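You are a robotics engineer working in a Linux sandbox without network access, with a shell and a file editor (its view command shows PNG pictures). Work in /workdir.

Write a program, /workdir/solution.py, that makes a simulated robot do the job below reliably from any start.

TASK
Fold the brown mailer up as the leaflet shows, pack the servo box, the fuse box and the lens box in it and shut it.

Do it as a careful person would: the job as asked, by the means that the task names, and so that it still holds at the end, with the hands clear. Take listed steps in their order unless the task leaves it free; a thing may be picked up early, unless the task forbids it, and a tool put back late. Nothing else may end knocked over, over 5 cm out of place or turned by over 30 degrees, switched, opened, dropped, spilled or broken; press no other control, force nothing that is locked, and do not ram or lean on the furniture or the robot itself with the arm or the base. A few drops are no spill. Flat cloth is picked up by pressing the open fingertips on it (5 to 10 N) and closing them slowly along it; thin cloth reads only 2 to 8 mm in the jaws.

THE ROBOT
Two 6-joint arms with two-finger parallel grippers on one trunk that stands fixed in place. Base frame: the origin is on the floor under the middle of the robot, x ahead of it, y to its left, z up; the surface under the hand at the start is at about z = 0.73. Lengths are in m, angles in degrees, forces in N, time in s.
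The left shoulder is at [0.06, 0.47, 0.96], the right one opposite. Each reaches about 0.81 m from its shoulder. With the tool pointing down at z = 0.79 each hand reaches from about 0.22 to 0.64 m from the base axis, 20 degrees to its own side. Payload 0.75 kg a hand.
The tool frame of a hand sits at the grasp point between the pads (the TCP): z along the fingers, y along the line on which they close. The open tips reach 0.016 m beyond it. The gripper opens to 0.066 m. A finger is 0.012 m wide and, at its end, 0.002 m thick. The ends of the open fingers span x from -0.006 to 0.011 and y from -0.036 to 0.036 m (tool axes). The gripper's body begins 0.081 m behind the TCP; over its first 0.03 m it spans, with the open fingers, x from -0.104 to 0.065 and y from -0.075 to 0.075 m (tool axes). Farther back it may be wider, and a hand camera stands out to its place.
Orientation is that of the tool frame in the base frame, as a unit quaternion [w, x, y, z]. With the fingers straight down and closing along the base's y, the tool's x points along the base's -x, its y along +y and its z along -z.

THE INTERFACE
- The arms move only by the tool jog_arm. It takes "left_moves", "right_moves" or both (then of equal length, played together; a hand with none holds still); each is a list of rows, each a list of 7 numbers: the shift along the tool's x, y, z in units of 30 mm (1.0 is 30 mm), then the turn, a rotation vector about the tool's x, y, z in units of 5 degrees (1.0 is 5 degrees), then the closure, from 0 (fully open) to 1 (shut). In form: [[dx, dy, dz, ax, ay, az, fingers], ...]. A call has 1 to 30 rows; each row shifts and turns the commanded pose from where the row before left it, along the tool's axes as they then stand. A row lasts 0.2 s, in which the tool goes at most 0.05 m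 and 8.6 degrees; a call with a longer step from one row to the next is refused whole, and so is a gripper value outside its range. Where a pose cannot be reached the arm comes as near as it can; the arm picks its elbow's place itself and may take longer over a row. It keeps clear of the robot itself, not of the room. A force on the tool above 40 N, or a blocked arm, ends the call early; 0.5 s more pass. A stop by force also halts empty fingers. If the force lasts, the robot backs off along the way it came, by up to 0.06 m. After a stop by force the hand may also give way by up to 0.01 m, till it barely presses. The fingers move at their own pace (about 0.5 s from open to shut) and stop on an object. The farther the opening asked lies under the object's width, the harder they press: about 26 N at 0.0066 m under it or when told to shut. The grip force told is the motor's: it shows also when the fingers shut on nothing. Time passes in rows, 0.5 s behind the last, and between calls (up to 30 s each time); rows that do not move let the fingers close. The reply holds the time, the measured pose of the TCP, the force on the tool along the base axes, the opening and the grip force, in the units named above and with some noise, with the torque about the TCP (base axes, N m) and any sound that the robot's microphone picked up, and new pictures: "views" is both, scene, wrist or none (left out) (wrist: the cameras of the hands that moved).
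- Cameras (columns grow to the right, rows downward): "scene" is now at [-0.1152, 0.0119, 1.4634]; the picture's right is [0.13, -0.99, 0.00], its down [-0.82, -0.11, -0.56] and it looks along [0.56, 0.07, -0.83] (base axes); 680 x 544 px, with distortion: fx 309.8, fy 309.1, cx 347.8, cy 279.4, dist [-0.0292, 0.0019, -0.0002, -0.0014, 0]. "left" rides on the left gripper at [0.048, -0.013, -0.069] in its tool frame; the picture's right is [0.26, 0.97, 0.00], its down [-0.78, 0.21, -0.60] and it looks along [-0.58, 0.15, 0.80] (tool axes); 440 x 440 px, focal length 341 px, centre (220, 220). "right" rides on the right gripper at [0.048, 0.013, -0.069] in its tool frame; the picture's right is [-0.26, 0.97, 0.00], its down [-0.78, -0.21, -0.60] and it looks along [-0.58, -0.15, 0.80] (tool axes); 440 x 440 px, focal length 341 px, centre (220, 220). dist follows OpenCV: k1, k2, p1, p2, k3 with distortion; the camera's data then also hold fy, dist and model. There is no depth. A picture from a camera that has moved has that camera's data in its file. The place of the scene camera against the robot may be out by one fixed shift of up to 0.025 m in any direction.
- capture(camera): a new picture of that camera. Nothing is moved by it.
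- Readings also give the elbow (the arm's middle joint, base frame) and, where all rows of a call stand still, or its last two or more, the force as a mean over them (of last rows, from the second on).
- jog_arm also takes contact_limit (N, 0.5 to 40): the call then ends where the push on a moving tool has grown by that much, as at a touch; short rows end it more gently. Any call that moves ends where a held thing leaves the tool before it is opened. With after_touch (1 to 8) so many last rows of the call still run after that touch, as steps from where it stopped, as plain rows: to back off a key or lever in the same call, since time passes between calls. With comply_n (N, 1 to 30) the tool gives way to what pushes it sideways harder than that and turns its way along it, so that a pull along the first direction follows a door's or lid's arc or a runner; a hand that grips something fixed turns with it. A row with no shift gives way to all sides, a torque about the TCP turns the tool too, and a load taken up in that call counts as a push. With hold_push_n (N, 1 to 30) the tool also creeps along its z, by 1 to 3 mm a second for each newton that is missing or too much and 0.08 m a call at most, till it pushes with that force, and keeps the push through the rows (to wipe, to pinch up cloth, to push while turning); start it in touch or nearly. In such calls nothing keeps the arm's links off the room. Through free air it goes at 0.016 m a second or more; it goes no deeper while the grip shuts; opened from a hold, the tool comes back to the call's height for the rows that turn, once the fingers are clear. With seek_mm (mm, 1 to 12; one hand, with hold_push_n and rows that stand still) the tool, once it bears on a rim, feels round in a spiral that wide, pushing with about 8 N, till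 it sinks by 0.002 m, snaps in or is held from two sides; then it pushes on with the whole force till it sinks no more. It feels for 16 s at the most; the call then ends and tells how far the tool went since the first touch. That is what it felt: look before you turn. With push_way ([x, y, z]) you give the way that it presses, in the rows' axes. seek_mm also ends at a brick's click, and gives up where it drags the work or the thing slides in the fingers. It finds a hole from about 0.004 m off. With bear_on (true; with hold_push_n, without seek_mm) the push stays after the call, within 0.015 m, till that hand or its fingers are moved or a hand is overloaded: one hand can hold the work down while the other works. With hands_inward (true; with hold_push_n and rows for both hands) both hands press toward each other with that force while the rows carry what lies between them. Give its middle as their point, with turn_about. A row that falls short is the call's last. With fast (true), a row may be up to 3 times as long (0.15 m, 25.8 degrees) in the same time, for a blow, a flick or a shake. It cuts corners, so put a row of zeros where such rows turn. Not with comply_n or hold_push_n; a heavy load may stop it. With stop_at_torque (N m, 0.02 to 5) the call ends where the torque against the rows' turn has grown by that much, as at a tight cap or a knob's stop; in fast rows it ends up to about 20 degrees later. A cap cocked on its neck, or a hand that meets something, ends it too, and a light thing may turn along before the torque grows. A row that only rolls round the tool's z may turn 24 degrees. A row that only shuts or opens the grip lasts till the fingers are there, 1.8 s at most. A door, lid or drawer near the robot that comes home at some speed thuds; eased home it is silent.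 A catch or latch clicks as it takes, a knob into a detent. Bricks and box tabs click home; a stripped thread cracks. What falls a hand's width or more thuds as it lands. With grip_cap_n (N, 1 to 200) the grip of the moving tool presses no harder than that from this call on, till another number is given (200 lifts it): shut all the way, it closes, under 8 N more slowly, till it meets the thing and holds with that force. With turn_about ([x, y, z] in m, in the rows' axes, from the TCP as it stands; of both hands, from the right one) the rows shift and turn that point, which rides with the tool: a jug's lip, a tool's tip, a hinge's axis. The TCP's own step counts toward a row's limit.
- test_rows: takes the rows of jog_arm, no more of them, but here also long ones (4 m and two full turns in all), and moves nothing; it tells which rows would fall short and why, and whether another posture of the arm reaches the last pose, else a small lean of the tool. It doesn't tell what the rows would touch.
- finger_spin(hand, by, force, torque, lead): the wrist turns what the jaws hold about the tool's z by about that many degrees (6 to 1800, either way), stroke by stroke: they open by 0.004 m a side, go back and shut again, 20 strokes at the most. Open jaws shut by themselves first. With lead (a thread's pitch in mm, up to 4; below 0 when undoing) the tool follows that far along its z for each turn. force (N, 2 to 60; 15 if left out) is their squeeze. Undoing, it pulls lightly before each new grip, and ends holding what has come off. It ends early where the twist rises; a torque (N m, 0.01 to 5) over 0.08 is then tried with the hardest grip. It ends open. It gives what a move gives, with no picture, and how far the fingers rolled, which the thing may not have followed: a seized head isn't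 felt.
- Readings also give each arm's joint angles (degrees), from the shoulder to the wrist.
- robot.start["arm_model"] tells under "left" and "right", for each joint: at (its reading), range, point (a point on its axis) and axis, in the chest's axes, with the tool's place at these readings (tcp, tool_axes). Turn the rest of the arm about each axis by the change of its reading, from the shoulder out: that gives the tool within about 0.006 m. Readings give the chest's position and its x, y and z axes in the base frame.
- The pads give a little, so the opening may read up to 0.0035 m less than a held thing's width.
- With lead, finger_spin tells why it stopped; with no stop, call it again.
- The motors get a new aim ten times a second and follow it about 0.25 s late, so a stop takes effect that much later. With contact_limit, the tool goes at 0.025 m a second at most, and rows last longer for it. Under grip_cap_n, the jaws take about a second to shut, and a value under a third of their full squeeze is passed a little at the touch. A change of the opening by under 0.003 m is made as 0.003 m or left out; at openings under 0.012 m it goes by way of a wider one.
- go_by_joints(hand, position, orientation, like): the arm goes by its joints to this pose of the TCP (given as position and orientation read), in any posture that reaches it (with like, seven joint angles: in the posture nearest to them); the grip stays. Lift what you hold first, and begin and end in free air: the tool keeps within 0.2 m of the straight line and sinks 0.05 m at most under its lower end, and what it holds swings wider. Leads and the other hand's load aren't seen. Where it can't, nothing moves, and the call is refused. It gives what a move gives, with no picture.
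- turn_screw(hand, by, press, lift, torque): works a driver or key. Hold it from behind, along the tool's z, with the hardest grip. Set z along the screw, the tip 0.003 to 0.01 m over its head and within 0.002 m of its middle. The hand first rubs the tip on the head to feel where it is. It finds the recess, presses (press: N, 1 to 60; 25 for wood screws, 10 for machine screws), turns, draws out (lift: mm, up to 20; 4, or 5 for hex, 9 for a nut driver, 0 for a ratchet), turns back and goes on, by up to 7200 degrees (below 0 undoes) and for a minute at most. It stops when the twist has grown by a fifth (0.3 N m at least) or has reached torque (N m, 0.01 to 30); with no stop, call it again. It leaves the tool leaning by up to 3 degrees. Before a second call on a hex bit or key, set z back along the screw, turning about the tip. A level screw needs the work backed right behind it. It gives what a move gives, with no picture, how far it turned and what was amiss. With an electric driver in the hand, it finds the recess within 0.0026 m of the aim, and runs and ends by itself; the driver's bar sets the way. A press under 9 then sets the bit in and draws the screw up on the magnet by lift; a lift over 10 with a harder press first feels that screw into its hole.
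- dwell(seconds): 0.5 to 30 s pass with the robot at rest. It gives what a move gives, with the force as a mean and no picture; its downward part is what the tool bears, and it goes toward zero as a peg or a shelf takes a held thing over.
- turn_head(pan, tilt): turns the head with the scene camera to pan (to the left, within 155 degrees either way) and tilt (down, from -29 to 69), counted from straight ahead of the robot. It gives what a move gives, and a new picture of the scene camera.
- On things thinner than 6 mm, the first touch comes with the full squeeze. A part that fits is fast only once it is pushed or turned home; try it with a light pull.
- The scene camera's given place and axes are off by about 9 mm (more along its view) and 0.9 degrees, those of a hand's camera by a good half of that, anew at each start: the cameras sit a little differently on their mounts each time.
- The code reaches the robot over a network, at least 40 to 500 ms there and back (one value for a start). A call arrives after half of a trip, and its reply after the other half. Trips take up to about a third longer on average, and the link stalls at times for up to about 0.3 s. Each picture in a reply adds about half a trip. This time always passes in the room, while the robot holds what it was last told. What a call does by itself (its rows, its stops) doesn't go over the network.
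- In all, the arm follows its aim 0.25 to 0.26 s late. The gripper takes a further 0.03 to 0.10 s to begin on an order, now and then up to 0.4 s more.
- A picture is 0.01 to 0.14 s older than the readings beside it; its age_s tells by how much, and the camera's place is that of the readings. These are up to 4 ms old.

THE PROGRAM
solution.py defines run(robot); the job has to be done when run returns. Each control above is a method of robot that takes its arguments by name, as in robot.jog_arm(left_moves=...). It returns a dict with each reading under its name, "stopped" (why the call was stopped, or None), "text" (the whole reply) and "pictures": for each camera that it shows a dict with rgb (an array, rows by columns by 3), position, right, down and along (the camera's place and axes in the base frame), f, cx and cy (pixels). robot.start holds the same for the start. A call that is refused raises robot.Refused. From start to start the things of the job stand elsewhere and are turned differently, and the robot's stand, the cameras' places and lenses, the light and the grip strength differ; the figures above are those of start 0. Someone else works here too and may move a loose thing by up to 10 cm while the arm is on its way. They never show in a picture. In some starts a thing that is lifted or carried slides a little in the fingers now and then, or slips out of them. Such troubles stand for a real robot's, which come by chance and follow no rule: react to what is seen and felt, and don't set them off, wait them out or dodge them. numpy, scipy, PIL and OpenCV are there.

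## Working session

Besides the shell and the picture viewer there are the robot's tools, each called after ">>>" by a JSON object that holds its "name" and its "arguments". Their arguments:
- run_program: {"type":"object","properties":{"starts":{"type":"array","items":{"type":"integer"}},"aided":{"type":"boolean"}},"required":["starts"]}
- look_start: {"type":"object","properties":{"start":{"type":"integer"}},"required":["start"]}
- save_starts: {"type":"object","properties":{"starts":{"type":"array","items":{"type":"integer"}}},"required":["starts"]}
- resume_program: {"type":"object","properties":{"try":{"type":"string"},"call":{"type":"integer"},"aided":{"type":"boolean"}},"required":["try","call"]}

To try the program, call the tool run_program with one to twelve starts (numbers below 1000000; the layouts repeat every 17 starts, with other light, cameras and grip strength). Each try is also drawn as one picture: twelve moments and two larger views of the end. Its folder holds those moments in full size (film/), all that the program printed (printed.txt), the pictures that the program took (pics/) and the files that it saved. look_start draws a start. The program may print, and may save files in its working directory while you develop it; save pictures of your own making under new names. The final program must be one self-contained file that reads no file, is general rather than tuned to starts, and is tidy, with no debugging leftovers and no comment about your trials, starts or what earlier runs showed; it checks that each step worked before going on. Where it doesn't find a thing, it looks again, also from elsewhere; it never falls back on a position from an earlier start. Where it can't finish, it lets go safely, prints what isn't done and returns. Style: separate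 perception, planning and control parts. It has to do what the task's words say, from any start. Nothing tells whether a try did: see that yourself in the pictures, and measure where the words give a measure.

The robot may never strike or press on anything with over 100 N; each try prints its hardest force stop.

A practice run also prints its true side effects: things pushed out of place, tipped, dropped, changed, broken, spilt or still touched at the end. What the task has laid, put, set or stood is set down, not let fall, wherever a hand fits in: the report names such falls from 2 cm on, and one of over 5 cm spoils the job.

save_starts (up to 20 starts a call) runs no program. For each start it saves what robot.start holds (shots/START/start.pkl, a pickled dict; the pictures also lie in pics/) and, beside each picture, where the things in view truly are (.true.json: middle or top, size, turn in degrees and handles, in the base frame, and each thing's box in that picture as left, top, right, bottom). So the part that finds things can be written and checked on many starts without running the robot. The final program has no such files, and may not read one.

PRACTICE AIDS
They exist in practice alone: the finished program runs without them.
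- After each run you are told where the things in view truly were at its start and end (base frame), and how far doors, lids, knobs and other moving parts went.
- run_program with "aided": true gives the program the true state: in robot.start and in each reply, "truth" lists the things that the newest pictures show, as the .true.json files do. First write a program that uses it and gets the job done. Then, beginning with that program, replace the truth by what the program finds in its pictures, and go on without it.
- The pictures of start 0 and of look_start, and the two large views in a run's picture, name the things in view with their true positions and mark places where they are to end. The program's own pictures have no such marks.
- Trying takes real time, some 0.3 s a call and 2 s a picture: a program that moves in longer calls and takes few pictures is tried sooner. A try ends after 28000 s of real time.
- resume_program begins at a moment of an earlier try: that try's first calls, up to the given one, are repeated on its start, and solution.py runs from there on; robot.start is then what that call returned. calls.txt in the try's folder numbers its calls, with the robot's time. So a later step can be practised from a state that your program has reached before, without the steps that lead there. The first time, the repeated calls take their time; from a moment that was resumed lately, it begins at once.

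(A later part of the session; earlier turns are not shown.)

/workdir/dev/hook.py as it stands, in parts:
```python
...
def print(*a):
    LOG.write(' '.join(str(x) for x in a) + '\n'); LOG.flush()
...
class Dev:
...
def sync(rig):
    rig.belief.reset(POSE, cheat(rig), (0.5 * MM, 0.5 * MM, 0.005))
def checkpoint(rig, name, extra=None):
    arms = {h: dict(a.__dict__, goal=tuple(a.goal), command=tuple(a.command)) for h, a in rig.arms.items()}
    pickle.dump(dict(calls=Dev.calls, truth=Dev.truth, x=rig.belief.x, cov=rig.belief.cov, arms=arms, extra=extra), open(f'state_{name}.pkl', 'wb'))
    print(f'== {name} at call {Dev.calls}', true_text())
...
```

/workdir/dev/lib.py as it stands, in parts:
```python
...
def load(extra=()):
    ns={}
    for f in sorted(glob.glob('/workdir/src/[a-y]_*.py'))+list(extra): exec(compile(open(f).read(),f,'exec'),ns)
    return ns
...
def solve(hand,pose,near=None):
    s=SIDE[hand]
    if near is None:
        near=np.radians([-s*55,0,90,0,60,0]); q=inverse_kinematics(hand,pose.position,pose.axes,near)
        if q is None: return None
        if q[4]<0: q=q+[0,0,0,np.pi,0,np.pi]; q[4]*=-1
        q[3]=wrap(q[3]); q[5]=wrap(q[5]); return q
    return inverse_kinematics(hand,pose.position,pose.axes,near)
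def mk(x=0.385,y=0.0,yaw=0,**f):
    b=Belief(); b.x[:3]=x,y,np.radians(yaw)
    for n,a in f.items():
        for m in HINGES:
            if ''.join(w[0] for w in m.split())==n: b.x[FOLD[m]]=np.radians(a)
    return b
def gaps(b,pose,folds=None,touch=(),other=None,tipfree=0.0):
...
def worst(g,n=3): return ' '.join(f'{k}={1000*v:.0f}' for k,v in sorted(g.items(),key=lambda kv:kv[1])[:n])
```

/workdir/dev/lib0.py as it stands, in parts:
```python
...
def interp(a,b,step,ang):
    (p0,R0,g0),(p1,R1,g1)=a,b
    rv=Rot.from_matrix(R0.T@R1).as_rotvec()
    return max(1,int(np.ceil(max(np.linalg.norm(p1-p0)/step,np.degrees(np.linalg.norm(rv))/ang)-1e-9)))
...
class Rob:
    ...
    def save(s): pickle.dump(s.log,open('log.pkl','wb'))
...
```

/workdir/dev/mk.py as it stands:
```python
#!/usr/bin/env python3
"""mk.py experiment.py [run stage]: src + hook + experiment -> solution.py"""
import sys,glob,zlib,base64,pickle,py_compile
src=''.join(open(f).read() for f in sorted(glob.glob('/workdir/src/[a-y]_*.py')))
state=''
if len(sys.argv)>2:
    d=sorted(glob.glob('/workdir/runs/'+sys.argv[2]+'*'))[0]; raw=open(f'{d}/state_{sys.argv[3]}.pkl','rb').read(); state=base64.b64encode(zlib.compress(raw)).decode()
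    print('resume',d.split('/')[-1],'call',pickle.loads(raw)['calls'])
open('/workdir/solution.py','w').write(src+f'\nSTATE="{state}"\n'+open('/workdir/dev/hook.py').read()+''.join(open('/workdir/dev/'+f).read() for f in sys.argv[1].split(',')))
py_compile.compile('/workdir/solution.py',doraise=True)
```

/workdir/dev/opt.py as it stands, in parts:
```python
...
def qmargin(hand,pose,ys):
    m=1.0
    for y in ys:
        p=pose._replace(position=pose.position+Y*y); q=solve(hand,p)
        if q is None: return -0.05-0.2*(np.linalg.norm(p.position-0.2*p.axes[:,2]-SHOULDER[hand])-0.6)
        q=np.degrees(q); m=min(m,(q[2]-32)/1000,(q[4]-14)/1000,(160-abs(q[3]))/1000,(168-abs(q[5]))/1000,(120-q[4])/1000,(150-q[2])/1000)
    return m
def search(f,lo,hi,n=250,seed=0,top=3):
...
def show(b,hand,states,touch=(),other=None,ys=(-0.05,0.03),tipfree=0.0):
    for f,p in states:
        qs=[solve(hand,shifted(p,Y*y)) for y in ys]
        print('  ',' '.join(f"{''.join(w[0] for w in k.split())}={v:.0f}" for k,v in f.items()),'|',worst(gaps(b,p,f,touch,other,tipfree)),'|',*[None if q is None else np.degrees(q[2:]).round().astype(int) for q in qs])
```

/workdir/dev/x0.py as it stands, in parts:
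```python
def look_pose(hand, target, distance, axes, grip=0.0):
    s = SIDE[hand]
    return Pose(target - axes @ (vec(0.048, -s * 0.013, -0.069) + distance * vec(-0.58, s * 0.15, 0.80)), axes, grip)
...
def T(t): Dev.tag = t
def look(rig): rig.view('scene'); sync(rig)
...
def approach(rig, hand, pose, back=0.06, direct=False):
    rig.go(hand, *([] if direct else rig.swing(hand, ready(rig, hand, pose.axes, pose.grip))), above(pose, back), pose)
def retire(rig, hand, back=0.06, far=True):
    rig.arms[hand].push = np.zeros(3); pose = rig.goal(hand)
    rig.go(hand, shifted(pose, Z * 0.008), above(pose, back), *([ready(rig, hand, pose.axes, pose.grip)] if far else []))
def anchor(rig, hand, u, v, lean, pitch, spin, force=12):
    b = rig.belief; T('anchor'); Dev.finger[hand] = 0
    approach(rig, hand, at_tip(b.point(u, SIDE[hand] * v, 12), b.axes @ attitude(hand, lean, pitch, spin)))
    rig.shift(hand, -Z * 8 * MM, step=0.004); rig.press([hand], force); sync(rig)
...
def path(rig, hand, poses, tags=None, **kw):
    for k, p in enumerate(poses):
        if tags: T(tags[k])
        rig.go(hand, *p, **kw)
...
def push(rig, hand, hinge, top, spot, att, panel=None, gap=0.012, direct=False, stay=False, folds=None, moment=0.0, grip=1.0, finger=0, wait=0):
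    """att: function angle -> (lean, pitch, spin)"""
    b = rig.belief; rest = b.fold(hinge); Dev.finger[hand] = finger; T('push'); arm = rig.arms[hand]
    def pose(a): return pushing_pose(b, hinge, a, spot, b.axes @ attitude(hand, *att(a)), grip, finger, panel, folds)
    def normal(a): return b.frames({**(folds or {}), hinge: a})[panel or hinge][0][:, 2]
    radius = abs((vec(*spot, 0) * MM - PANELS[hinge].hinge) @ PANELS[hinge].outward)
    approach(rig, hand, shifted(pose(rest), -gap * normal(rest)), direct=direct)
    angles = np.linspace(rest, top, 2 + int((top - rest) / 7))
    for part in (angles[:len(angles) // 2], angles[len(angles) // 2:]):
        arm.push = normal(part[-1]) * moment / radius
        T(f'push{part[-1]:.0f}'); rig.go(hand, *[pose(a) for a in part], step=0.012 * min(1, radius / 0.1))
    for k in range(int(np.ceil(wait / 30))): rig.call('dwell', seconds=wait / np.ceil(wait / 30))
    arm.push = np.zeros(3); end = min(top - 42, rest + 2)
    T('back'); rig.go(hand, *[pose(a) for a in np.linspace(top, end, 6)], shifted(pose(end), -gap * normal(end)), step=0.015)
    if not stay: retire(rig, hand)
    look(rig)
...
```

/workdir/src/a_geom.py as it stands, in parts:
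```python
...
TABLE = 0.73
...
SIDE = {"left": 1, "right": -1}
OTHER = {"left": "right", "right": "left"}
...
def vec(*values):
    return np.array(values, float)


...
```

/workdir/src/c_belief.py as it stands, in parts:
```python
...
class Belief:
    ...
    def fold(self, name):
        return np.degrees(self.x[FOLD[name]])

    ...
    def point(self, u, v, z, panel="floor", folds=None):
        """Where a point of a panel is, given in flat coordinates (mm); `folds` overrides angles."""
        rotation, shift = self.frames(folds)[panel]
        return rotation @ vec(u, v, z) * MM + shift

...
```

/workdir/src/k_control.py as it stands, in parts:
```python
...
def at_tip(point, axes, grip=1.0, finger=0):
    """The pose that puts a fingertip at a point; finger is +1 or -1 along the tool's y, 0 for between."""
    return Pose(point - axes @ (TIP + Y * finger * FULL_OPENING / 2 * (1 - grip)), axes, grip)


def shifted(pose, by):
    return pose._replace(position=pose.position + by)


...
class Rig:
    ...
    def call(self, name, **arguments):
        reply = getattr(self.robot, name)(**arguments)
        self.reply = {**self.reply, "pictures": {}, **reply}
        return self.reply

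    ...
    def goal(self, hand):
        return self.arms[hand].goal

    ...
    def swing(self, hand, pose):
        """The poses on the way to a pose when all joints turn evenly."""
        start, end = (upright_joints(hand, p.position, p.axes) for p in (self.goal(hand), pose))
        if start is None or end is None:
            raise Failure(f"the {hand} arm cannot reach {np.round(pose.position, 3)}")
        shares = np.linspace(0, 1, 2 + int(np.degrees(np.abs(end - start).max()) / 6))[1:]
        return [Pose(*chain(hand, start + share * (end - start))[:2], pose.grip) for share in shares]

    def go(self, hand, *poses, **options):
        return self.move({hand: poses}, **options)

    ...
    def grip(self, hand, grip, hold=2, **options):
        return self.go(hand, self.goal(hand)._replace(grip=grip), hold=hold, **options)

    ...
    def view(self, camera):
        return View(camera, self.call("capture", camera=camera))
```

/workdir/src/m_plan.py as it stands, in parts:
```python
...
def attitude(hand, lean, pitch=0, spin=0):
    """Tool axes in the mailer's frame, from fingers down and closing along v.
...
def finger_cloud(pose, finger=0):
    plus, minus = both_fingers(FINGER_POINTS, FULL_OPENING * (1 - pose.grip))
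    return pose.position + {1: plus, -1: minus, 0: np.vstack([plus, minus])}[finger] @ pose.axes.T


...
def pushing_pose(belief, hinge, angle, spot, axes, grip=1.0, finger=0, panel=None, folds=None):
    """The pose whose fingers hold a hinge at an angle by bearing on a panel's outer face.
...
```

```bash
cd /workdir; cat > /tmp/o3.py <<'E'
import sys; sys.path.insert(0,'/workdir/dev')
from opt import *
for end,sg in(('front',-1),('back',1)):
    name=f'right {end} ear'
    bs=[mk(0.38,0.0,li=24,ri=24,rw=5,b=a,f=a,rfe=(70 if end=='back' else 0)) for a in(65,78)]
    def ev(p,detail=False):
        g={}
        for b in bs:
            for a in(0,45,90,138):
                pose=pushing_pose(b,name,a,(sg*84,-124),attitude('right',*p))
                if a==0: pose=shifted(pose,sg*X*0.012)
                G=gaps(b,pose,{name:a},(name,)); G['q']=qmargin('right',pose,(-0.05,0.05)) if a in(0,138) else 1
                for k,v in G.items(): g[k]=min(g.get(k,1),v)
        if detail: return worst(g,5)
        v=np.array(list(g.values())); return -np.log(np.exp(-np.minimum(v,0.05)/0.003).sum())*0.003
    for p in((45,0,0),(45,0,-90),(45,10*sg,0),(40,0,-45),(40,-10,0),(45,15*sg,-80),(35,0,0),(30,0,45)):
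        print(end,p,ev(p,True))
E
time python3 /tmp/o3.py
```

```text
front (45, 0, 0) right wing=7 q=11 front=14 right inner=18 table=25
front (45, 0, -90) q=11 front=12 right inner=13 table=18 plate=21
front (45, -10, 0) q=8 front=8 right inner=15 plate=22 table=23
front (40, 0, -45) front=8 q=12 plate=26 right outer=27 floor=28
front (40, -10, 0) q=3 front=8 plate=22 right inner=25 right wing=26
front (45, -15, -80) front=4 q=6 plate=8 right inner=10 table=18
front (35, 0, 0) right wing=3 q=7 front=14 right outer=28 floor=30
front (30, 0, 45) q=4 front=7 plate=22 right wing=23 right outer=28
back (45, 0, 0) right wing=-1 back=15 lid=17 right inner=18 q=21
back (45, 0, -90) right wing=-1 right inner=10 back=13 lid=13 table=18
back (45, 10, 0) right wing=-1 lid=9 back=10 right inner=15 tuck=19
back (40, 0, -45) right wing=-1 lid=0 back=7 tuck=16 q=20
back (40, -10, 0) right wing=-1 q=9 back=18 lid=22 right front ear=23
back (45, 15, -80) right wing=-1 lid=5 back=6 right inner=9 table=14
back (35, 0, 0) right wing=-1 lid=15 back=15 q=21 right outer=28
back (30, 0, 45) right wing=-1 tuck=-1 lid=-1 back=10 q=21
real	0m1.233s
user	0m1.048s
sys	0m0.148s
```

```bash
cd /workdir; cat > /tmp/o3.py <<'E'
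import sys; sys.path.insert(0,'/workdir/dev')
from opt import *
end=sys.argv[1]; sg={'front':-1,'back':1}[end]
name=f'right {end} ear'
bs=[mk(0.38,0.0,li=24,ri=24,rw=5,b=a,f=a,rfe=(70 if end=='back' else 0)) for a in(66,78)]
def ev(p,detail=False):
    g={}
    for b in bs:
        for a in(0,35,70,105,138):
            att=p[:3]+(p[3:6]-p[:3])*a/138
            pose=pushing_pose(b,name,a,(sg*82,-125),attitude('right',*att))
            if a==0: pose=shifted(pose,sg*X*0.012)
            G=gaps(b,pose,{name:a},(name,)); G['q']=qmargin('right',pose,(-0.05,0.05))+0.008 if a in(0,138) else 1
            for k,v in G.items(): g[k]=min(g.get(k,1),v)
    if detail: return worst(g,5)
    v=np.array(list(g.values())); return -np.log(np.exp(-np.minimum(v,0.05)/0.003).sum())*0.003
for lo,hi in((-100,60),(60,200)):
  for s,p in search(lambda p:ev(np.r_[p[:3],p[:3]+p[3:]]),(15,-30,lo,-15,-20,-30),(60,30,hi,15,20,30),n=60,top=1): q=np.r_[p[:3],p[:3]+p[3:]]; print(end,q.round(),ev(q,True))
E
time (python3 /tmp/o3.py front & python3 /tmp/o3.py back; wait)
```

```text
front [38.  4. 57. 24. 10. 64.] front=15 right wing=19 q=20 right inner=20 plate=21
front [ 33.   8.  92.  46.   7. 104.] front=16 right wing=18 right outer=21 q=21 plate=23
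back [ 37. -12. -42.  47. -18. -46.] right wing=6 right front ear=8 right inner=12 back=17 q=19
back [ 43. -10.  78.  52. -14.  62.] right wing=11 right inner=13 right front ear=14 back=17 lid=18
real	0m13.148s
user	0m25.500s
sys	0m0.084s
```

```bash
cd /workdir; python3 - <<'E'
s=open('/workdir/dev/x0.py').read()
s=s.replace("end = min(top - 42, rest + 2)","end = max(rest, 0.55 * top - 15)")
s+='''def ears(rig, hand, top=150):
    s = SIDE[hand]
    push(rig, hand, hand + ' back ear', top, (82, s * 125), lambda a: vec(43, -10, 75) + vec(9, -4, -13) * min(1, a / 138), moment=0.07, wait=10)
    push(rig, hand, hand + ' front ear', top, (-82, s * 125), lambda a: (35, 5, 70), moment=0.07, wait=10)
'''
open('/workdir/dev/x0.py','w').write(s)
E
cat > dev/x3.py <<'E'
def main(rig, extra):
    ears(rig, 'right'); checkpoint(rig, 'E1')
E
python3 dev/mk.py x0.py,x3.py 036 F2
```

```text
resume 036_start4 call 149
```

>>> {"name": "resume_program", "arguments": {"try": "036_start4", "call": 149, "aided": true}}

```text
start 4: the program ran to its end; ended at 359 s after 14 calls; force stops 0; side effects: mailer left roll is still touched; picture: runs/037_start4/film.png
truly, at the start (base frame, m): brown mailer middle [0.306, 0.06, 0.731], turned -89.0 degrees; servo box middle [0.438, -0.231, 0.739], turned -18.0 degrees; brown mailer inside top [0.31, 0.06, 0.733], turned -89.0 degrees; fuse box middle [0.296, 0.344, 0.739], turned -11.0 degrees; lens box middle [0.403, 0.298, 0.739], turned 87.0 degrees; brown mailer right outer wall middle [0.307, -0.063, 0.731], turned to -0.0 degrees (shut 90.0, open 0.0); brown mailer right wall top middle [0.307, -0.096, 0.731], turned to 0.0 degrees (shut 90.0, open 0.0); brown mailer right back ear middle [0.392,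 -0.054, 0.731], turned to 0.0 degrees (shut 90.0, open 0.0); brown mailer right inner wall middle [0.308, -0.129, 0.731], turned to 0.0 degrees (shut 90.0, open 0.0); brown mailer left back ear middle [0.39, 0.175, 0.731], turned to 0.0 degrees (shut 90.0, open 0.0); brown mailer right front ear middle [0.222, -0.056, 0.731], turned to -0.0 degrees (shut 90.0, open 0.0); brown mailer left inner wall middle [0.304, 0.248, 0.731], turned to 0.0 degrees (shut 90.0, open 0.0); brown mailer left wall top middle [0.305, 0.215, 0.731], turned to 0.0 degrees (shut 90.0, open 0.0); brown mailer right lid wing middle [0.478, -0.043, 0.731], turned to 0.0 degrees (shut 90.0, open 0.0); brown mailer back wall middle [0.392, 0.06, 0.731], turned to -0.0 degrees (shut 90.0, open 0.0); brown mailer left outer wall middle [0.305, 0.183, 0.731], turned to -0.0 degrees (shut 90.0, open 0.0)
truly, at the end (base frame, m): brown mailer middle [0.39, 0.006, 0.732], turned -84.0 degrees; servo box middle [0.443, -0.232, 0.739], turned -22.0 degrees; brown mailer inside top [0.394, 0.007, 0.733], turned -84.0 degrees; fuse box middle [0.296, 0.344, 0.739], turned -11.0 degrees; lens box middle [0.403, 0.298, 0.739], turned 87.0 degrees; brown mailer left wall top middle [0.374, 0.161, 0.731], turned to -0.2 degrees (shut 90.0, open 0.0); brown mailer left inner wall middle [0.371, 0.191, 0.743], turned to 23.1 degrees (shut 90.0, open 0.0); brown mailer left outer wall middle [0.377, 0.128, 0.731], turned to -0.1 degrees (shut 90.0, open 0.0); brown mailer left back ear middle [0.447, 0.128, 0.757], turned to 0.2 degrees (shut 90.0, open 0.0); brown mailer left front ear middle [0.309, 0.113, 0.757], turned to 0.9 degrees (shut 90.0, open 0.0); brown mailer left lid wing middle [0.489, 0.121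, 0.833], turned to 0.1 degrees (shut 90.0, open 0.0); brown mailer back wall middle [0.46, 0.013, 0.758], turned to 62.1 degrees (shut 90.0, open 0.0); brown mailer front wall middle [0.321, -0.001, 0.757], turned to 62.9 degrees (shut 90.0, open 0.0); brown mailer right inner wall middle [0.409, -0.179, 0.742], turned to 20.4 degrees (shut 90.0, open 0.0); brown mailer right lid wing middle [0.509, -0.086, 0.834], turned to 5.0 degrees (shut 90.0, open 0.0); brown mailer right wall top middle [0.406, -0.149, 0.732], turned to -0.1 degrees (shut 90.0, open 0.0)
truly, parts that move: brown mailer right outer wall turns from 90 (shut) to 0 (open) degrees: -0 at the start, -0 to 0.9 on the way, 0.3 at the end; brown mailer right wall top turns from 90 (shut) to 0 (open) degrees: 0 at the start, -0.1 to 0 on the way, -0.1 at the end; brown mailer right back ear turns from 90 (shut) to 0 (open) degrees: 0 at the start, 0 to 147.6 on the way, 87.7 at the end; brown mailer right inner wall turns from 90 (shut) to 0 (open) degrees: 0 at the start, 0 to 20.4 on the way, 20.4 at the end; brown mailer left back ear turns from 90 (shut) to 0 (open) degrees: 0 at the start, 0 to 0.2 on the way, 0.2 at the end; brown mailer right front ear turns from 90 (shut) to 0 (open) degrees: -0 at the start, -0 to 162.7 on the way, 96.8 at the end; brown mailer left inner wall turns from 90 (shut) to 0 (open) degrees: 0 at the start, 0 to 23.1 on the way, 23.1 at the end; brown mailer left wall top turns from 90 (shut) to 0 (open) degrees: 0 at the start, -0.5 to 2.1 on the way, -0.2 at the end
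```

```bash
cd /workdir; dev/L 123 999 150 | sed 's/ li=23//'
```

```text
/workdir/runs/037_start4
#150 push r:103,-125,9 e-0,-0,-2 F-5,-3,3 w0.0/26 M390,6,6 ri=20
#151 push68 r:35,-105,35 e-1,3,-1 F7,1,-0 w0.0/26 M390,6,735,6,t2 lo=2 rbe=59 ri=20
#152 push150 r:50,-64,31 e4,-2,-2 F-6,-5,3 w0.0/26 M390,6,6 b=62 rbe=146
#153 push150 M390,6,6 b=62 rbe=148
#154 back r:42,-119,34 e1,1,-0 F0,0,0 w0.0/26 M390,6,6 rbe=88 ri=20
#155 back r:-7,-217,176 e1,1,-1 F6,4,-2 w0.0/26 M390,6,6 f=67 b=62 ri=20
#156 back M390,6,6 f=67 b=62 ri=20 scene
#157 push r:-111,-125,6 e1,0,-0 F-2,-3,4 w0.0/25 M390,6,6 f=67 ri=20
#158 push68 r:-39,-107,36 e-1,2,-1 F-6,-6,2 w0.0/25 M390,6,734,6,t1 f=83 lo=1 rfe=57 rbe=88 ri=20
#159 push150 r:-51,-58,31 e-4,2,-2 F2,-0,2 w0.0/26 M390,6,6 f=63 rfe=158 rbe=88 ri=20
#160 push150 M390,6,6 f=63 rfe=163 rbe=88 ri=20
#161 back r:-42,-121,33 e1,-0,-1 F5,3,-4 w0.0/25 M390,6,6 f=63 rfe=97 rbe=88 ri=20
#162 back r:-11,-221,173 e0,0,-2 F0,1,-4 w0.0/26 M390,6,6 f=63 b=62 ri=20
#163 back M390,6,6 f=63 b=62 ri=20 scene
== E1 at call 163 M390,6,6 f=63 b=62 ri=20
```

```bash
cd /workdir; cat > /tmp/o4.py <<'E'
import sys; sys.path.insert(0,'/workdir/dev')
from opt import *
b=mk(0.38,0.0,li=24,ri=24,rw=5,b=85,f=75,rfe=90,rbe=90,lfe=90,lbe=90)
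A=at_tip(b.point(-22,52,3),attitude('left',12,0,90))
print(worst(gaps(b,A,None,('floor',)),5),np.degrees(solve('left',A)).round())
def st(al,be,lean,pitch,spin,w,u=0):
    f={'right outer':al,'right top':be*0.5 if be>48 else be-24,'right inner':max(24,be*0.5)}
    finger=1 if abs(spin)<90 else -1
    return f,pushing_pose(b,'right inner',f['right inner'],(u,-195),attitude('right',lean,pitch,spin),1-w/66,finger,folds=f)
for name,P in(('spin180',[(0,24,50,0,150,0),(45,35,45,0,155,0),(90,50,28,0,170,0),(90,90,12,0,180,58),(90,135,5,0,180,38),(90,180,0,0,180,10)]),
   ('spin180 pitch',[(0,24,50,15,170,0),(45,35,45,15,170,0),(90,50,28,10,175,0),(90,90,12,0,180,58),(90,135,5,-8,180,38),(90,180,0,-8,180,10)]),
   ('spin0',[(0,24,50,0,0,0),(45,35,45,0,0,0),(90,50,28,-5,0,0),(90,90,12,-15,0,58),(90,135,5,-22,0,38),(90,180,0,-24,0,10)])):
    print(name); show(b,'right',[st(*p) for p in P],touch=('right inner','right top','right outer'),other=A)
E
time python3 /tmp/o4.py
```

```text
left front ear=-1 left back ear=5 left wing=9 lid=9 front=20 [-51.  43.  87. -11.  41.  47.]
spin180
   ro=0 rt=0 ri=24 | table=-10 right inner=39 floor=39 | [124  85  49 141] [119  95  45 146]
   ro=45 rt=11 ri=24 | right top=39 right inner=39 right outer=39 | [123  73  44 165] [115  76  38 174]
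   ro=90 rt=25 ri=25 | right wing=6 lid=10 tuck=13 | [ 106   37   37 -159] [  91   31   39 -145]
   ro=90 rt=45 ri=45 | right wing=-0 lid=4 hand=6 | [  99   13   44 -146] [  82   10   50 -136]
   ro=90 rt=68 ri=68 | right wing=-1 lid=2 hand=3 | [  94    5   47 -138] [  75    4   56 -130]
   ro=90 rt=90 ri=90 | right wing=-1 lid=1 hand=2 | [  93    0   50 -134] [  73    0   60 -128]
spin180 pitch
   ro=0 rt=0 ri=24 | table=-10 floor=39 left outer=39 | [115  71  56 145] [111  78  52 151]
   ro=45 rt=11 ri=24 | right outer=39 right top=39 right wing=39 | [114  62  55 169] [106  65  51 178]
   ro=90 rt=25 ri=25 | right wing=2 lid=4 tuck=9 | [  99   38   49 -161] [  84   35   51 -149]
   ro=90 rt=45 ri=45 | right wing=-0 lid=4 hand=6 | [  99   13   44 -146] [  82   10   50 -136]
   ro=90 rt=68 ri=68 | hand=1 right back ear=8 right front ear=9 | [ 100   -4   39 -129] [  81   -5   48 -123]
   ro=90 rt=90 ri=90 | hand=1 right back ear=4 right front ear=4 | [  99   -9   42 -125] [  79   -8   52 -120]
spin0
   ro=0 rt=0 ri=24 | table=-5 right inner=39 floor=39 | [123  85  49 -68] [118  94  45 -63]
   ro=45 rt=11 ri=24 | right outer=39 right inner=39 right top=39 | [122  73  44 -39] [114  75  38 -30]
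   ro=90 rt=25 ri=25 | tuck=15 right wing=34 lid=35 | [109  37  31  10] [94 28 34 26]
   ro=90 rt=45 ri=45 | tuck=1 hand=4 right back ear=21 | [109  -6  27  51] [92 -8 36 59]
   ro=90 rt=68 ri=68 | hand=1 right back ear=6 right front ear=8 | [108 -31  28  78] [ 90 -26  38  77]
   ro=90 rt=90 ri=90 | hand=3 right back ear=4 right front ear=4 | [108 -39  32  87] [ 89 -32  42  83]
real	0m1.093s
user	0m0.801s
sys	0m0.192s
```

```bash
cd /workdir; cat >> dev/x0.py <<'E'
def side_wall(rig, hand, stop=99):
    b = rig.belief; s = SIDE[hand]; i0 = b.fold(hand + ' inner'); Dev.finger[hand] = -s; arm = rig.arms[hand]
    keys = np.array([(0, i0, 42, 0, 0), (45, 48, 40, 0, 0), (80, 70, 30, -3, 0), (90, 80, 22, -8, 55), (90, 100, 14, -12, 58), (90, 135, 6, -18, 40), (90, 165, 0, -20, 22)], float)
    def pose(t):
        al, be, lean, pitch, w = [np.interp(t, range(len(keys)), c) for c in keys.T]
        inner = max(i0, be - 90); f = {hand + ' outer': al, hand + ' top': be - inner}
        return pushing_pose(b, hand + ' inner', inner, (0, s * 194), b.axes @ attitude(hand, lean, pitch, 0), 1 - w / 66, -s, folds=f)
    first = pose(0); first = shifted(first, Z * max(0, TABLE + 0.004 - finger_cloud(first)[:, 2].min()))
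    T('wall'); approach(rig, hand, shifted(first, b.axes @ Y * s * 0.015))
    for t in np.arange(0.5, min(stop, len(keys) - 1) + 0.01, 0.5):
        T(f'wall{t}'); rig.go(hand, *[pose(x) for x in (t - 0.375, t - 0.25, t - 0.125, t)], step=0.008)
E
cat > dev/x3.py <<'E'
def main(rig, extra):
    retire(rig, 'left'); look(rig); anchor(rig, 'left', -20, 55, 14, 0, 90, 14); checkpoint(rig, 'S0')
    side_wall(rig, 'right'); checkpoint(rig, 'S1'); rig.view('right'); rig.view('left')
    T('pinch'); rig.go('right', at_tip(rig.belief.point(0, -89.7, 30), rig.goal('right').axes, 0.75)); rig.grip('right', 1.0, hold=3); rig.view('right'); rig.view('left'); look(rig)
E
python3 dev/mk.py x0.py,x3.py 037 E1
```

```text
resume 037_start4 call 163
```

>>> {"name": "resume_program", "arguments": {"try": "037_start4", "call": 163, "aided": true}}

```text
start 4: the program ran to its end; ended at 403 s after 19 calls; force stops 1, the hardest at 40 N; side effects: mailer is still touched; mailer right inner is still touched; picture: runs/038_start4/film.png
truly, at the start (base frame, m): brown mailer middle [0.306, 0.06, 0.731], turned -89.0 degrees; servo box middle [0.438, -0.231, 0.739], turned -18.0 degrees; brown mailer inside top [0.31, 0.06, 0.733], turned -89.0 degrees; fuse box middle [0.296, 0.344, 0.739], turned -11.0 degrees; lens box middle [0.403, 0.298, 0.739], turned 87.0 degrees; brown mailer right outer wall middle [0.307, -0.063, 0.731], turned to -0.0 degrees (shut 90.0, open 0.0); brown mailer right wall top middle [0.307, -0.096, 0.731], turned to 0.0 degrees (shut 90.0, open 0.0); brown mailer right back ear middle [0.392, -0.054, 0.731], turned to 0.0 degrees (shut 90.0, open 0.0); brown mailer right inner wall middle [0.308, -0.129, 0.731], turned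 to 0.0 degrees (shut 90.0, open 0.0); brown mailer left back ear middle [0.39, 0.175, 0.731], turned to 0.0 degrees (shut 90.0, open 0.0); brown mailer right front ear middle [0.222, -0.056, 0.731], turned to -0.0 degrees (shut 90.0, open 0.0); brown mailer left inner wall middle [0.304, 0.248, 0.731], turned to 0.0 degrees (shut 90.0, open 0.0); brown mailer left wall top middle [0.305, 0.215, 0.731], turned to 0.0 degrees (shut 90.0, open 0.0); brown mailer right lid wing middle [0.478, -0.043, 0.731], turned to 0.0 degrees (shut 90.0, open 0.0); brown mailer back wall middle [0.392, 0.06, 0.731], turned to -0.0 degrees (shut 90.0, open 0.0); brown mailer left outer wall middle [0.305, 0.183, 0.731], turned to -0.0 degrees (shut 90.0, open 0.0)
truly, at the end (base frame, m): brown mailer middle [0.393, 0.009, 0.731], turned -83.0 degrees; servo box middle [0.451, -0.212, 0.739], turned -26.0 degrees; brown mailer inside top [0.397, 0.009, 0.733], turned -83.0 degrees; fuse box middle [0.296, 0.344, 0.739], turned -11.0 degrees; lens box middle [0.403, 0.298, 0.739], turned 87.0 degrees; brown mailer right wall top middle [0.405, -0.087, 0.794], turned to 6.7 degrees (shut 90.0, open 0.0); brown mailer right inner wall middle [0.402, -0.06, 0.787], turned to 107.7 degrees (shut 90.0, open 0.0); brown mailer left outer wall middle [0.378, 0.131, 0.732], turned to 0.2 degrees (shut 90.0, open 0.0); brown mailer right front ear middle [0.358, -0.087, 0.768], turned to 87.7 degrees (shut 90.0, open 0.0); brown mailer left front ear middle [0.311, 0.114, 0.757], turned to 0.9 degrees (shut 90.0, open 0.0); brown mailer front wall middle [0.324, 0.0, 0.757], turned to 62.8 degrees (shut 90.0, open 0.0); brown mailer left wall top middle [0.374, 0.164, 0.732], turned to -0.1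 degrees (shut 90.0, open 0.0); brown mailer left back ear middle [0.448, 0.131, 0.756], turned to 0.2 degrees (shut 90.0, open 0.0); brown mailer right lid wing middle [0.515, -0.08, 0.833], turned to 5.0 degrees (shut 90.0, open 0.0); brown mailer back wall middle [0.463, 0.018, 0.758], turned to 61.6 degrees (shut 90.0, open 0.0); brown mailer left inner wall middle [0.37, 0.193, 0.743], turned to 23.3 degrees (shut 90.0, open 0.0)
truly, parts that move: brown mailer right outer wall turns from 90 (shut) to 0 (open) degrees: -0 at the start, -0 to 98.3 on the way, 86.2 at the end; brown mailer right wall top turns from 90 (shut) to 0 (open) degrees: 0 at the start, -0.1 to 13.9 on the way, 6.7 at the end; brown mailer right back ear turns from 90 (shut) to 0 (open) degrees: 0 at the start, 0 to 147.6 on the way, 87.6 at the end; brown mailer right inner wall turns from 90 (shut) to 0 (open) degrees: 0 at the start, 0 to 108.5 on the way, 107.7 at the end; brown mailer left back ear turns from 90 (shut) to 0 (open) degrees: 0 at the start, 0 to 0.2 on the way, 0.2 at the end; brown mailer right front ear turns from 90 (shut) to 0 (open) degrees: -0 at the start, -0 to 162.7 on the way, 87.7 at the end; brown mailer left inner wall turns from 90 (shut) to 0 (open) degrees: 0 at the start, 0 to 23.3 on the way, 23.3 at the end; brown mailer left wall top turns from 90 (shut) to 0 (open) degrees: 0 at the start, -0.2 to 0 on the way, -0.1 at the end
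FAILED
```

```bash
cd /workdir; dev/L 169 999 170 | sed 's/ li=23//'
```

```text
/workdir/runs/038_start4
#169 anchor l:-20,53,6 e0,-1,2 F2,-1,9 w0.0/23 M389,7,6 f=63 b=62 rfe=97 rbe=88
#170 anchor l:-20,53,5 e0,-1,1 F1,-1,17 w0.0/24 M389,7,6 f=63 b=62 rfe=97 rbe=88
== S0 at call 170 M389,7,6 f=63 b=62 rfe=97 rbe=88
#171 wall r:8,-219,18 e8,1,12 F-8,-8,22 w0.0/26 M389,7,6 f=63 b=62 rbe=88 ri=20
#172 wall0.5 r:3,-185,50 e3,-4,-2 F-0,-1,-4 w0.0/26 M388,7,6 f=63 b=62 rfe=97 rbe=88 ro=11 rt=8 ri=37
#173 wall1.0 r:3,-143,83 e4,-5,-2 F-1,-4,-3 w0.0/26 M388,7,6 f=63 b=62 rfe=97 rbe=88 ro=34 rt=13 ri=48
#174 wall1.5 r:3,-105,90 e3,-2,-2 F-5,-7,2 w0.0/26 M388,7,6 f=63 rfe=97 rbe=88 ro=69 rt=8 ri=36
#175 wall2.0 r:4,-71,86 e4,-1,1 F-4,-6,4 w0.0/25 M388,7,6 f=63 rfe=97 rbe=95 ro=92 rt=8 ri=37
#176 wall2.5 r:4,-60,81 e3,1,2 F2,0,5 w27.6/1 M388,7,6 f=63 rfe=104 rbe=104 ro=97 rt=11 ri=44
#177 wall3.0 r:3,-51,74 e2,2,2 F1,0,5 w54.8/1 M388,7,6 f=63 b=62 rfe=107 rbe=106 ro=98 rt=14 ri=57
#178 wall3.5 r:3,-50,67 e2,3,2 F-5,-6,4 w54.8/1 M388,7,6 f=63 b=62 rfe=108 rbe=107 ro=98 rt=14 ri=70
#179 wall4.0 r:3,-50,61 e3,1,2 F-4,-6,5 w58.0/0 M388,7,6 f=63 b=62 rfe=108 rbe=107 ro=98 rt=13 ri=83
   near r:hand=2
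#180 wall4.5 r:8,-54,57 e7,1,9 F-6,-11,14 w49.6/3 M388,7,6 f=63 b=62 rfe=102 rbe=102 ro=96 rt=9 ri=98
   near r:hand=2
#181 wall5.0 r:16,-63,59 e15,-2,20 F-10,-19,23 w40.8/4 M392,9,7 f=63 b=62 rfe=89 rbe=89 ro=87 rt=6 ri=108
   near r:hand=2
#182 wall5.5 r:21,-67,61 e20,1,28 F2,2,4 w31.0/1 M393,9,7 f=63 rfe=88 rbe=88 ro=86 rt=7 ri=108 stopped in row 4 (right hand): the force on the tool passed its limit at 40
Traceback (most recent call last):
  File "solution.py", line 792, in run
    try: main(rig, extra)
         ~~~~^^^^^^^^^^^^
  File "solution.py", line 963, in main
    side_wall(rig, 'right'); checkpoint(rig, 'S1'); rig.view('right'); rig.view('left')
    ~~~~~~~~~^^^^^^^^^^^^^^
  File "solution.py", line 960, in side_wall
    T(f'wall{t}'); rig.go(hand, *[pose(x) for x in (t - 0.375, t - 0.25, t - 0.125, t)], step=0.008)
                   ~~~~~~^^^^^^^^^^^^^^^^^^^^^^^^^^^^^^^^^^^^^^^^^^^^^^^^^^^^^^^^^^^^^^^^^^^^^^^^^^^
  File "solution.py", line 642, in go
    return self.move({hand: poses}, **options)
           ~~~~~~~~~^^^^^^^^^^^^^^^^^^^^^^^^^^
  File "solution.py", line 810, in move
    return _move(self, paths, *a, **kw)
  File "solution.py", line 631, in move
    raise Failure(f"a move was cut short: {reply['stopped'] or 'out of reach'}")
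<run_path>.Failure: a move was cut short: stopped in row 4 (right hand): the force on the tool passed its limit at 40 N (the readings are from after the stop) (hand on th
```

```bash
cd /workdir; python3 - <<'E'
import pickle
L=pickle.load(open('runs/038_start4/log.pkl','rb'))
print([l for l in L[-1]['reply']['text'].split('\n') if 'stopped' in l])
from PIL import Image
Image.open('runs/038_start4/film.png').crop((0,600,1280,1000)).save('/tmp/m.png')
E
```

```text
['stopped in row 4 (right hand): the force on the tool passed its limit at 40 N (the readings are from after the stop) (hand on the other arm); the commanded pose is now the measured one']
```

View /tmp/m.png

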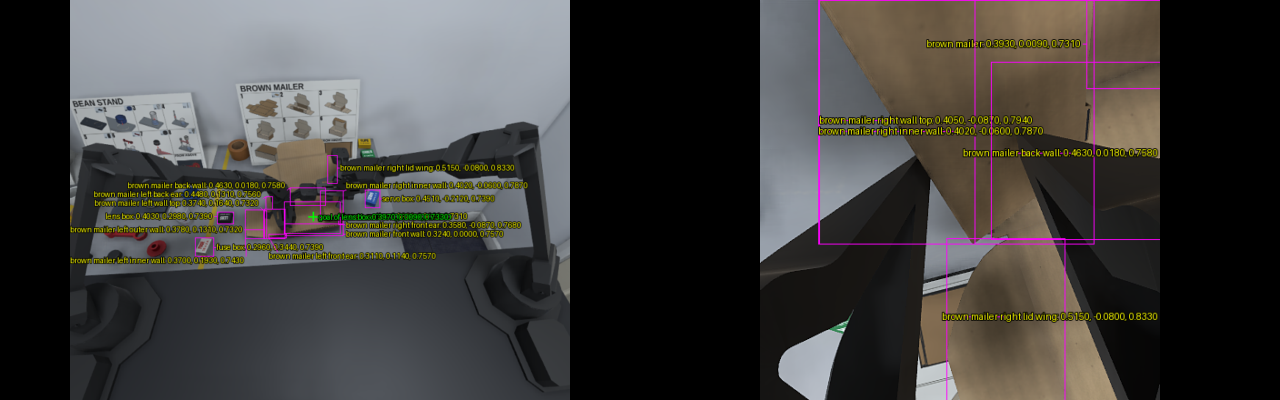

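```bash
cd /workdir; python3 - <<'E'
s=open('/workdir/dev/x0.py').read()
s=s.replace("""t - 0.125, t)], step=0.008)
""","""t - 0.125, t)], step=0.008)
        if t == 3: T('free'); retire(rig, OTHER[hand]); sync(rig)
""")
open('/workdir/dev/x0.py','w').write(s)
E
cat > dev/x3.py <<'E'
def main(rig, extra):
    side_wall(rig, 'right'); checkpoint(rig, 'S1'); sync(rig)
    T('pinch'); rig.go('right', at_tip(rig.belief.point(0, -89.7, 30), rig.goal('right').axes, 0.75)); rig.grip('right', 1.0, hold=3); rig.call('dwell', seconds=5)
    checkpoint(rig, 'S2')
    for tgt, att in (((0, -85, 30), (45, 0, 0)), ((0, -85, 30), (30, -10, 180))):
        try: rig.go('left', *rig.swing('left', look_pose('left', rig.belief.point(*tgt), 0.27, attitude('left', *att)))); rig.view('left')
        except Failure as e: print(e)
E
python3 dev/mk.py x0.py,x3.py 038 S0
```

```text
resume 038_start4 call 170
```

>>> {"name": "resume_program", "arguments": {"try": "038_start4", "call": 170, "aided": true}}

```text
start 4: the program ran to its end; ended at 436 s after 22 calls; force stops 0; side effects: mailer right side is still touched; mailer right inner is still touched; picture: runs/039_start4/film.png
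truly, at the start (base frame, m): brown mailer middle [0.306, 0.06, 0.731], turned -89.0 degrees; servo box middle [0.438, -0.231, 0.739], turned -18.0 degrees; brown mailer inside top [0.31, 0.06, 0.733], turned -89.0 degrees; fuse box middle [0.296, 0.344, 0.739], turned -11.0 degrees; lens box middle [0.403, 0.298, 0.739], turned 87.0 degrees; brown mailer right outer wall middle [0.307, -0.063, 0.731], turned to -0.0 degrees (shut 90.0, open 0.0); brown mailer right wall top middle [0.307, -0.096, 0.731], turned to 0.0 degrees (shut 90.0, open 0.0); brown mailer right back ear middle [0.392, -0.054, 0.731], turned to 0.0 degrees (shut 90.0, open 0.0); brown mailer right inner wall middle [0.308, -0.129, 0.731], turned to 0.0 degrees (shut 90.0, open 0.0); brown mailer left back ear middle [0.39, 0.175, 0.731], turned to 0.0 degrees (shut 90.0, open 0.0); brown mailer right front ear middle [0.222, -0.056, 0.731], turned to -0.0 degrees (shut 90.0, open 0.0); brown mailer left inner wall middle [0.304, 0.248, 0.731], turned to 0.0 degrees (shut 90.0, open 0.0); brown mailer left wall top middle [0.305, 0.215, 0.731], turned to 0.0 degrees (shut 90.0, open 0.0); brown mailer right lid wing middle [0.478, -0.043, 0.731], turned to 0.0 degrees (shut 90.0, open 0.0); brown mailer back wall middle [0.392, 0.06, 0.731], turned to -0.0 degrees (shut 90.0, open 0.0); brown mailer left outer wall middle [0.305, 0.183, 0.731], turned to -0.0 degrees (shut 90.0, open 0.0)
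truly, at the end (base frame, m): brown mailer middle [0.396, 0.006, 0.731], turned -84.0 degrees; servo box middle [0.452, -0.211, 0.739], turned -24.0 degrees; brown mailer inside top [0.4, 0.006, 0.733], turned -84.0 degrees; fuse box middle [0.296, 0.344, 0.739], turned -11.0 degrees; lens box middle [0.403, 0.298, 0.739], turned 87.0 degrees; brown mailer right wall top middle [0.406, -0.086, 0.794], turned to 10.8 degrees (shut 90.0, open 0.0); brown mailer right inner wall middle [0.403, -0.063, 0.78], turned to 116.4 degrees (shut 90.0, open 0.0); brown mailer right outer wall middle [0.406, -0.087, 0.761], turned to 90.1 degrees (shut 90.0, open 0.0); brown mailer tuck flap middle [0.535, 0.02, 0.907], turned to 0.3 degrees (shut 90.0, open 0.0); brown mailer right back ear middle [0.451, -0.079, 0.768], turned to 89.9 degrees (shut 90.0, open 0.0); brown mailer right front ear middle [0.36, -0.089, 0.768], turned to 89.9 degrees (shut 90.0, open 0.0); brown mailer lid middle [0.501, 0.016, 0.834], turned to -0.2 degrees (shut 90.0, open 0.0); brown mailer right lid wing middle [0.51, -0.087, 0.836], turned to 5.0 degrees (shut 90.0, open 0.0); brown mailer left lid wing middle [0.491, 0.12, 0.835], turned to 0.1 degrees (shut 90.0, open 0.0); brown mailer back wall middle [0.465, 0.013, 0.758], turned to 64.7 degrees (shut 90.0, open 0.0); brown mailer front wall middle [0.327, -0.002, 0.758], turned to 64.8 degrees (shut 90.0, open 0.0)
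truly, parts that move: brown mailer right outer wall turns from 90 (shut) to 0 (open) degrees: -0 at the start, -0 to 98.6 on the way, 90.1 at the end; brown mailer right wall top turns from 90 (shut) to 0 (open) degrees: 0 at the start, -2.8 to 16.9 on the way, 10.8 at the end; brown mailer right back ear turns from 90 (shut) to 0 (open) degrees: 0 at the start, 0 to 108.4 on the way, 89.9 at the end; brown mailer right inner wall turns from 90 (shut) to 0 (open) degrees: 0 at the start, 0 to 117.4 on the way, 116.4 at the end; brown mailer left back ear turns from 90 (shut) to 0 (open) degrees: 0 at the start, 0 to 0.2 on the way, 0.2 at the end; brown mailer right front ear turns from 90 (shut) to 0 (open) degrees: -0 at the start, -0 to 108.7 on the way, 89.9 at the end; brown mailer left inner wall turns from 90 (shut) to 0 (open) degrees: 0 at the start, 0 to 23.2 on the way, 23.2 at the end; brown mailer left wall top turns from 90 (shut) to 0 (open) degrees: 0 at the start, -0.2 to 0 on the way, -0.1 at the end
```

```bash
cd /workdir; dev/L 177 999 190 | sed 's/ li=23//'
```

```text
/workdir/runs/039_start4
#177 wall3.0 r:3,-51,75 e2,2,2 F2,1,5 w54.8/0 M388,7,6 f=63 b=62 rfe=109 rbe=107 ro=98 rt=14 ri=56
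#178 free l:-10,227,175 e-0,0,2 F6,-3,-2 w0.0/24 M388,7,6 f=63 b=62 rfe=105 rbe=105 ro=97 rt=14 ri=60
#179 wall3.5 r:4,-50,68 e4,2,2 F-4,-6,4 w57.8/0 M388,8,6 f=63 b=62 rfe=108 rbe=107 ro=98 rt=13 ri=71
#180 wall4.0 r:4,-51,62 e4,1,3 F-3,-3,4 w57.8/0 M388,8,6 f=63 b=62 rfe=108 rbe=107 ro=98 rt=13 ri=83
#181 wall4.5 r:5,-50,56 e4,5,9 F-5,-6,10 w47.8/1 M388,7,6 f=63 b=63 rfe=108 rbe=108 ro=98 rt=13 ri=91
#182 wall5.0 r:6,-47,56 e4,13,17 F-3,-2,14 w39.2/1 M388,7,6 f=64 b=63 rfe=109 rbe=108 ro=99 rt=17 ri=88
#183 wall5.5 r:6,-50,55 e4,14,22 F-8,-8,21 w36.8/18 M388,7,6 f=64 b=63 rfe=107 rbe=106 ro=98 rt=12 ri=95
#184 wall6.0 r:8,-51,55 e5,18,26 F-7,-6,22 w34.8/27 M390,9,5 f=64 b=63 rfe=104 rbe=104 ro=96 rt=6 ri=104
== S1 at call 184 M390,9,5 f=64 b=63 rfe=104 rbe=104 ro=96 rt=6 ri=104
#185 pinch r:6,-57,55 e4,16,24 F1,5,12 w31.8/33 M390,9,5 f=64 b=64 rfe=99 rbe=99 ro=94 rt=-3 ri=117
#186 pinch r:7,-67,54 e5,10,24 F-1,0,15 w25.4/28 M390,9,5 f=64 b=64 rfe=92 rbe=92 ro=91 rt=7 ri=117
#187 pinch M390,9,6 f=64 b=64 rfe=91 rbe=91 ro=90 rt=9 ri=116
== S2 at call 187 M390,9,6 f=64 b=64 rfe=91 rbe=91 ro=90 rt=9 ri=116
#188 pinch l:-103,-4,142 e-0,-1,0 F-2,5,2 w65.6/0 M390,9,6 f=64 b=64 rfe=90 rbe=90 ro=90 rt=9 ri=116
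#189 pinch M390,9,6 f=64 b=64 rfe=90 rbe=90 ro=90 rt=9 ri=116 left
#190 pinch l:-11,-30,146 e-104,-34,-0 F-10,7,1 w66.0/1 M393,7,6 f=65 b=64 rfe=90 rbe=90 ro=90 rt=10 ri=117
#191 pinch l:99,-6,147 e0,-0,1 F-9,8,0 w65.6/0 M396,6,6 f=65 b=65 rfe=90 rbe=90 ro=90 rt=11 ri=116
#192 pinch M396,6,6 f=65 b=65 rfe=90 rbe=90 ro=90 rt=11 ri=116 left
```

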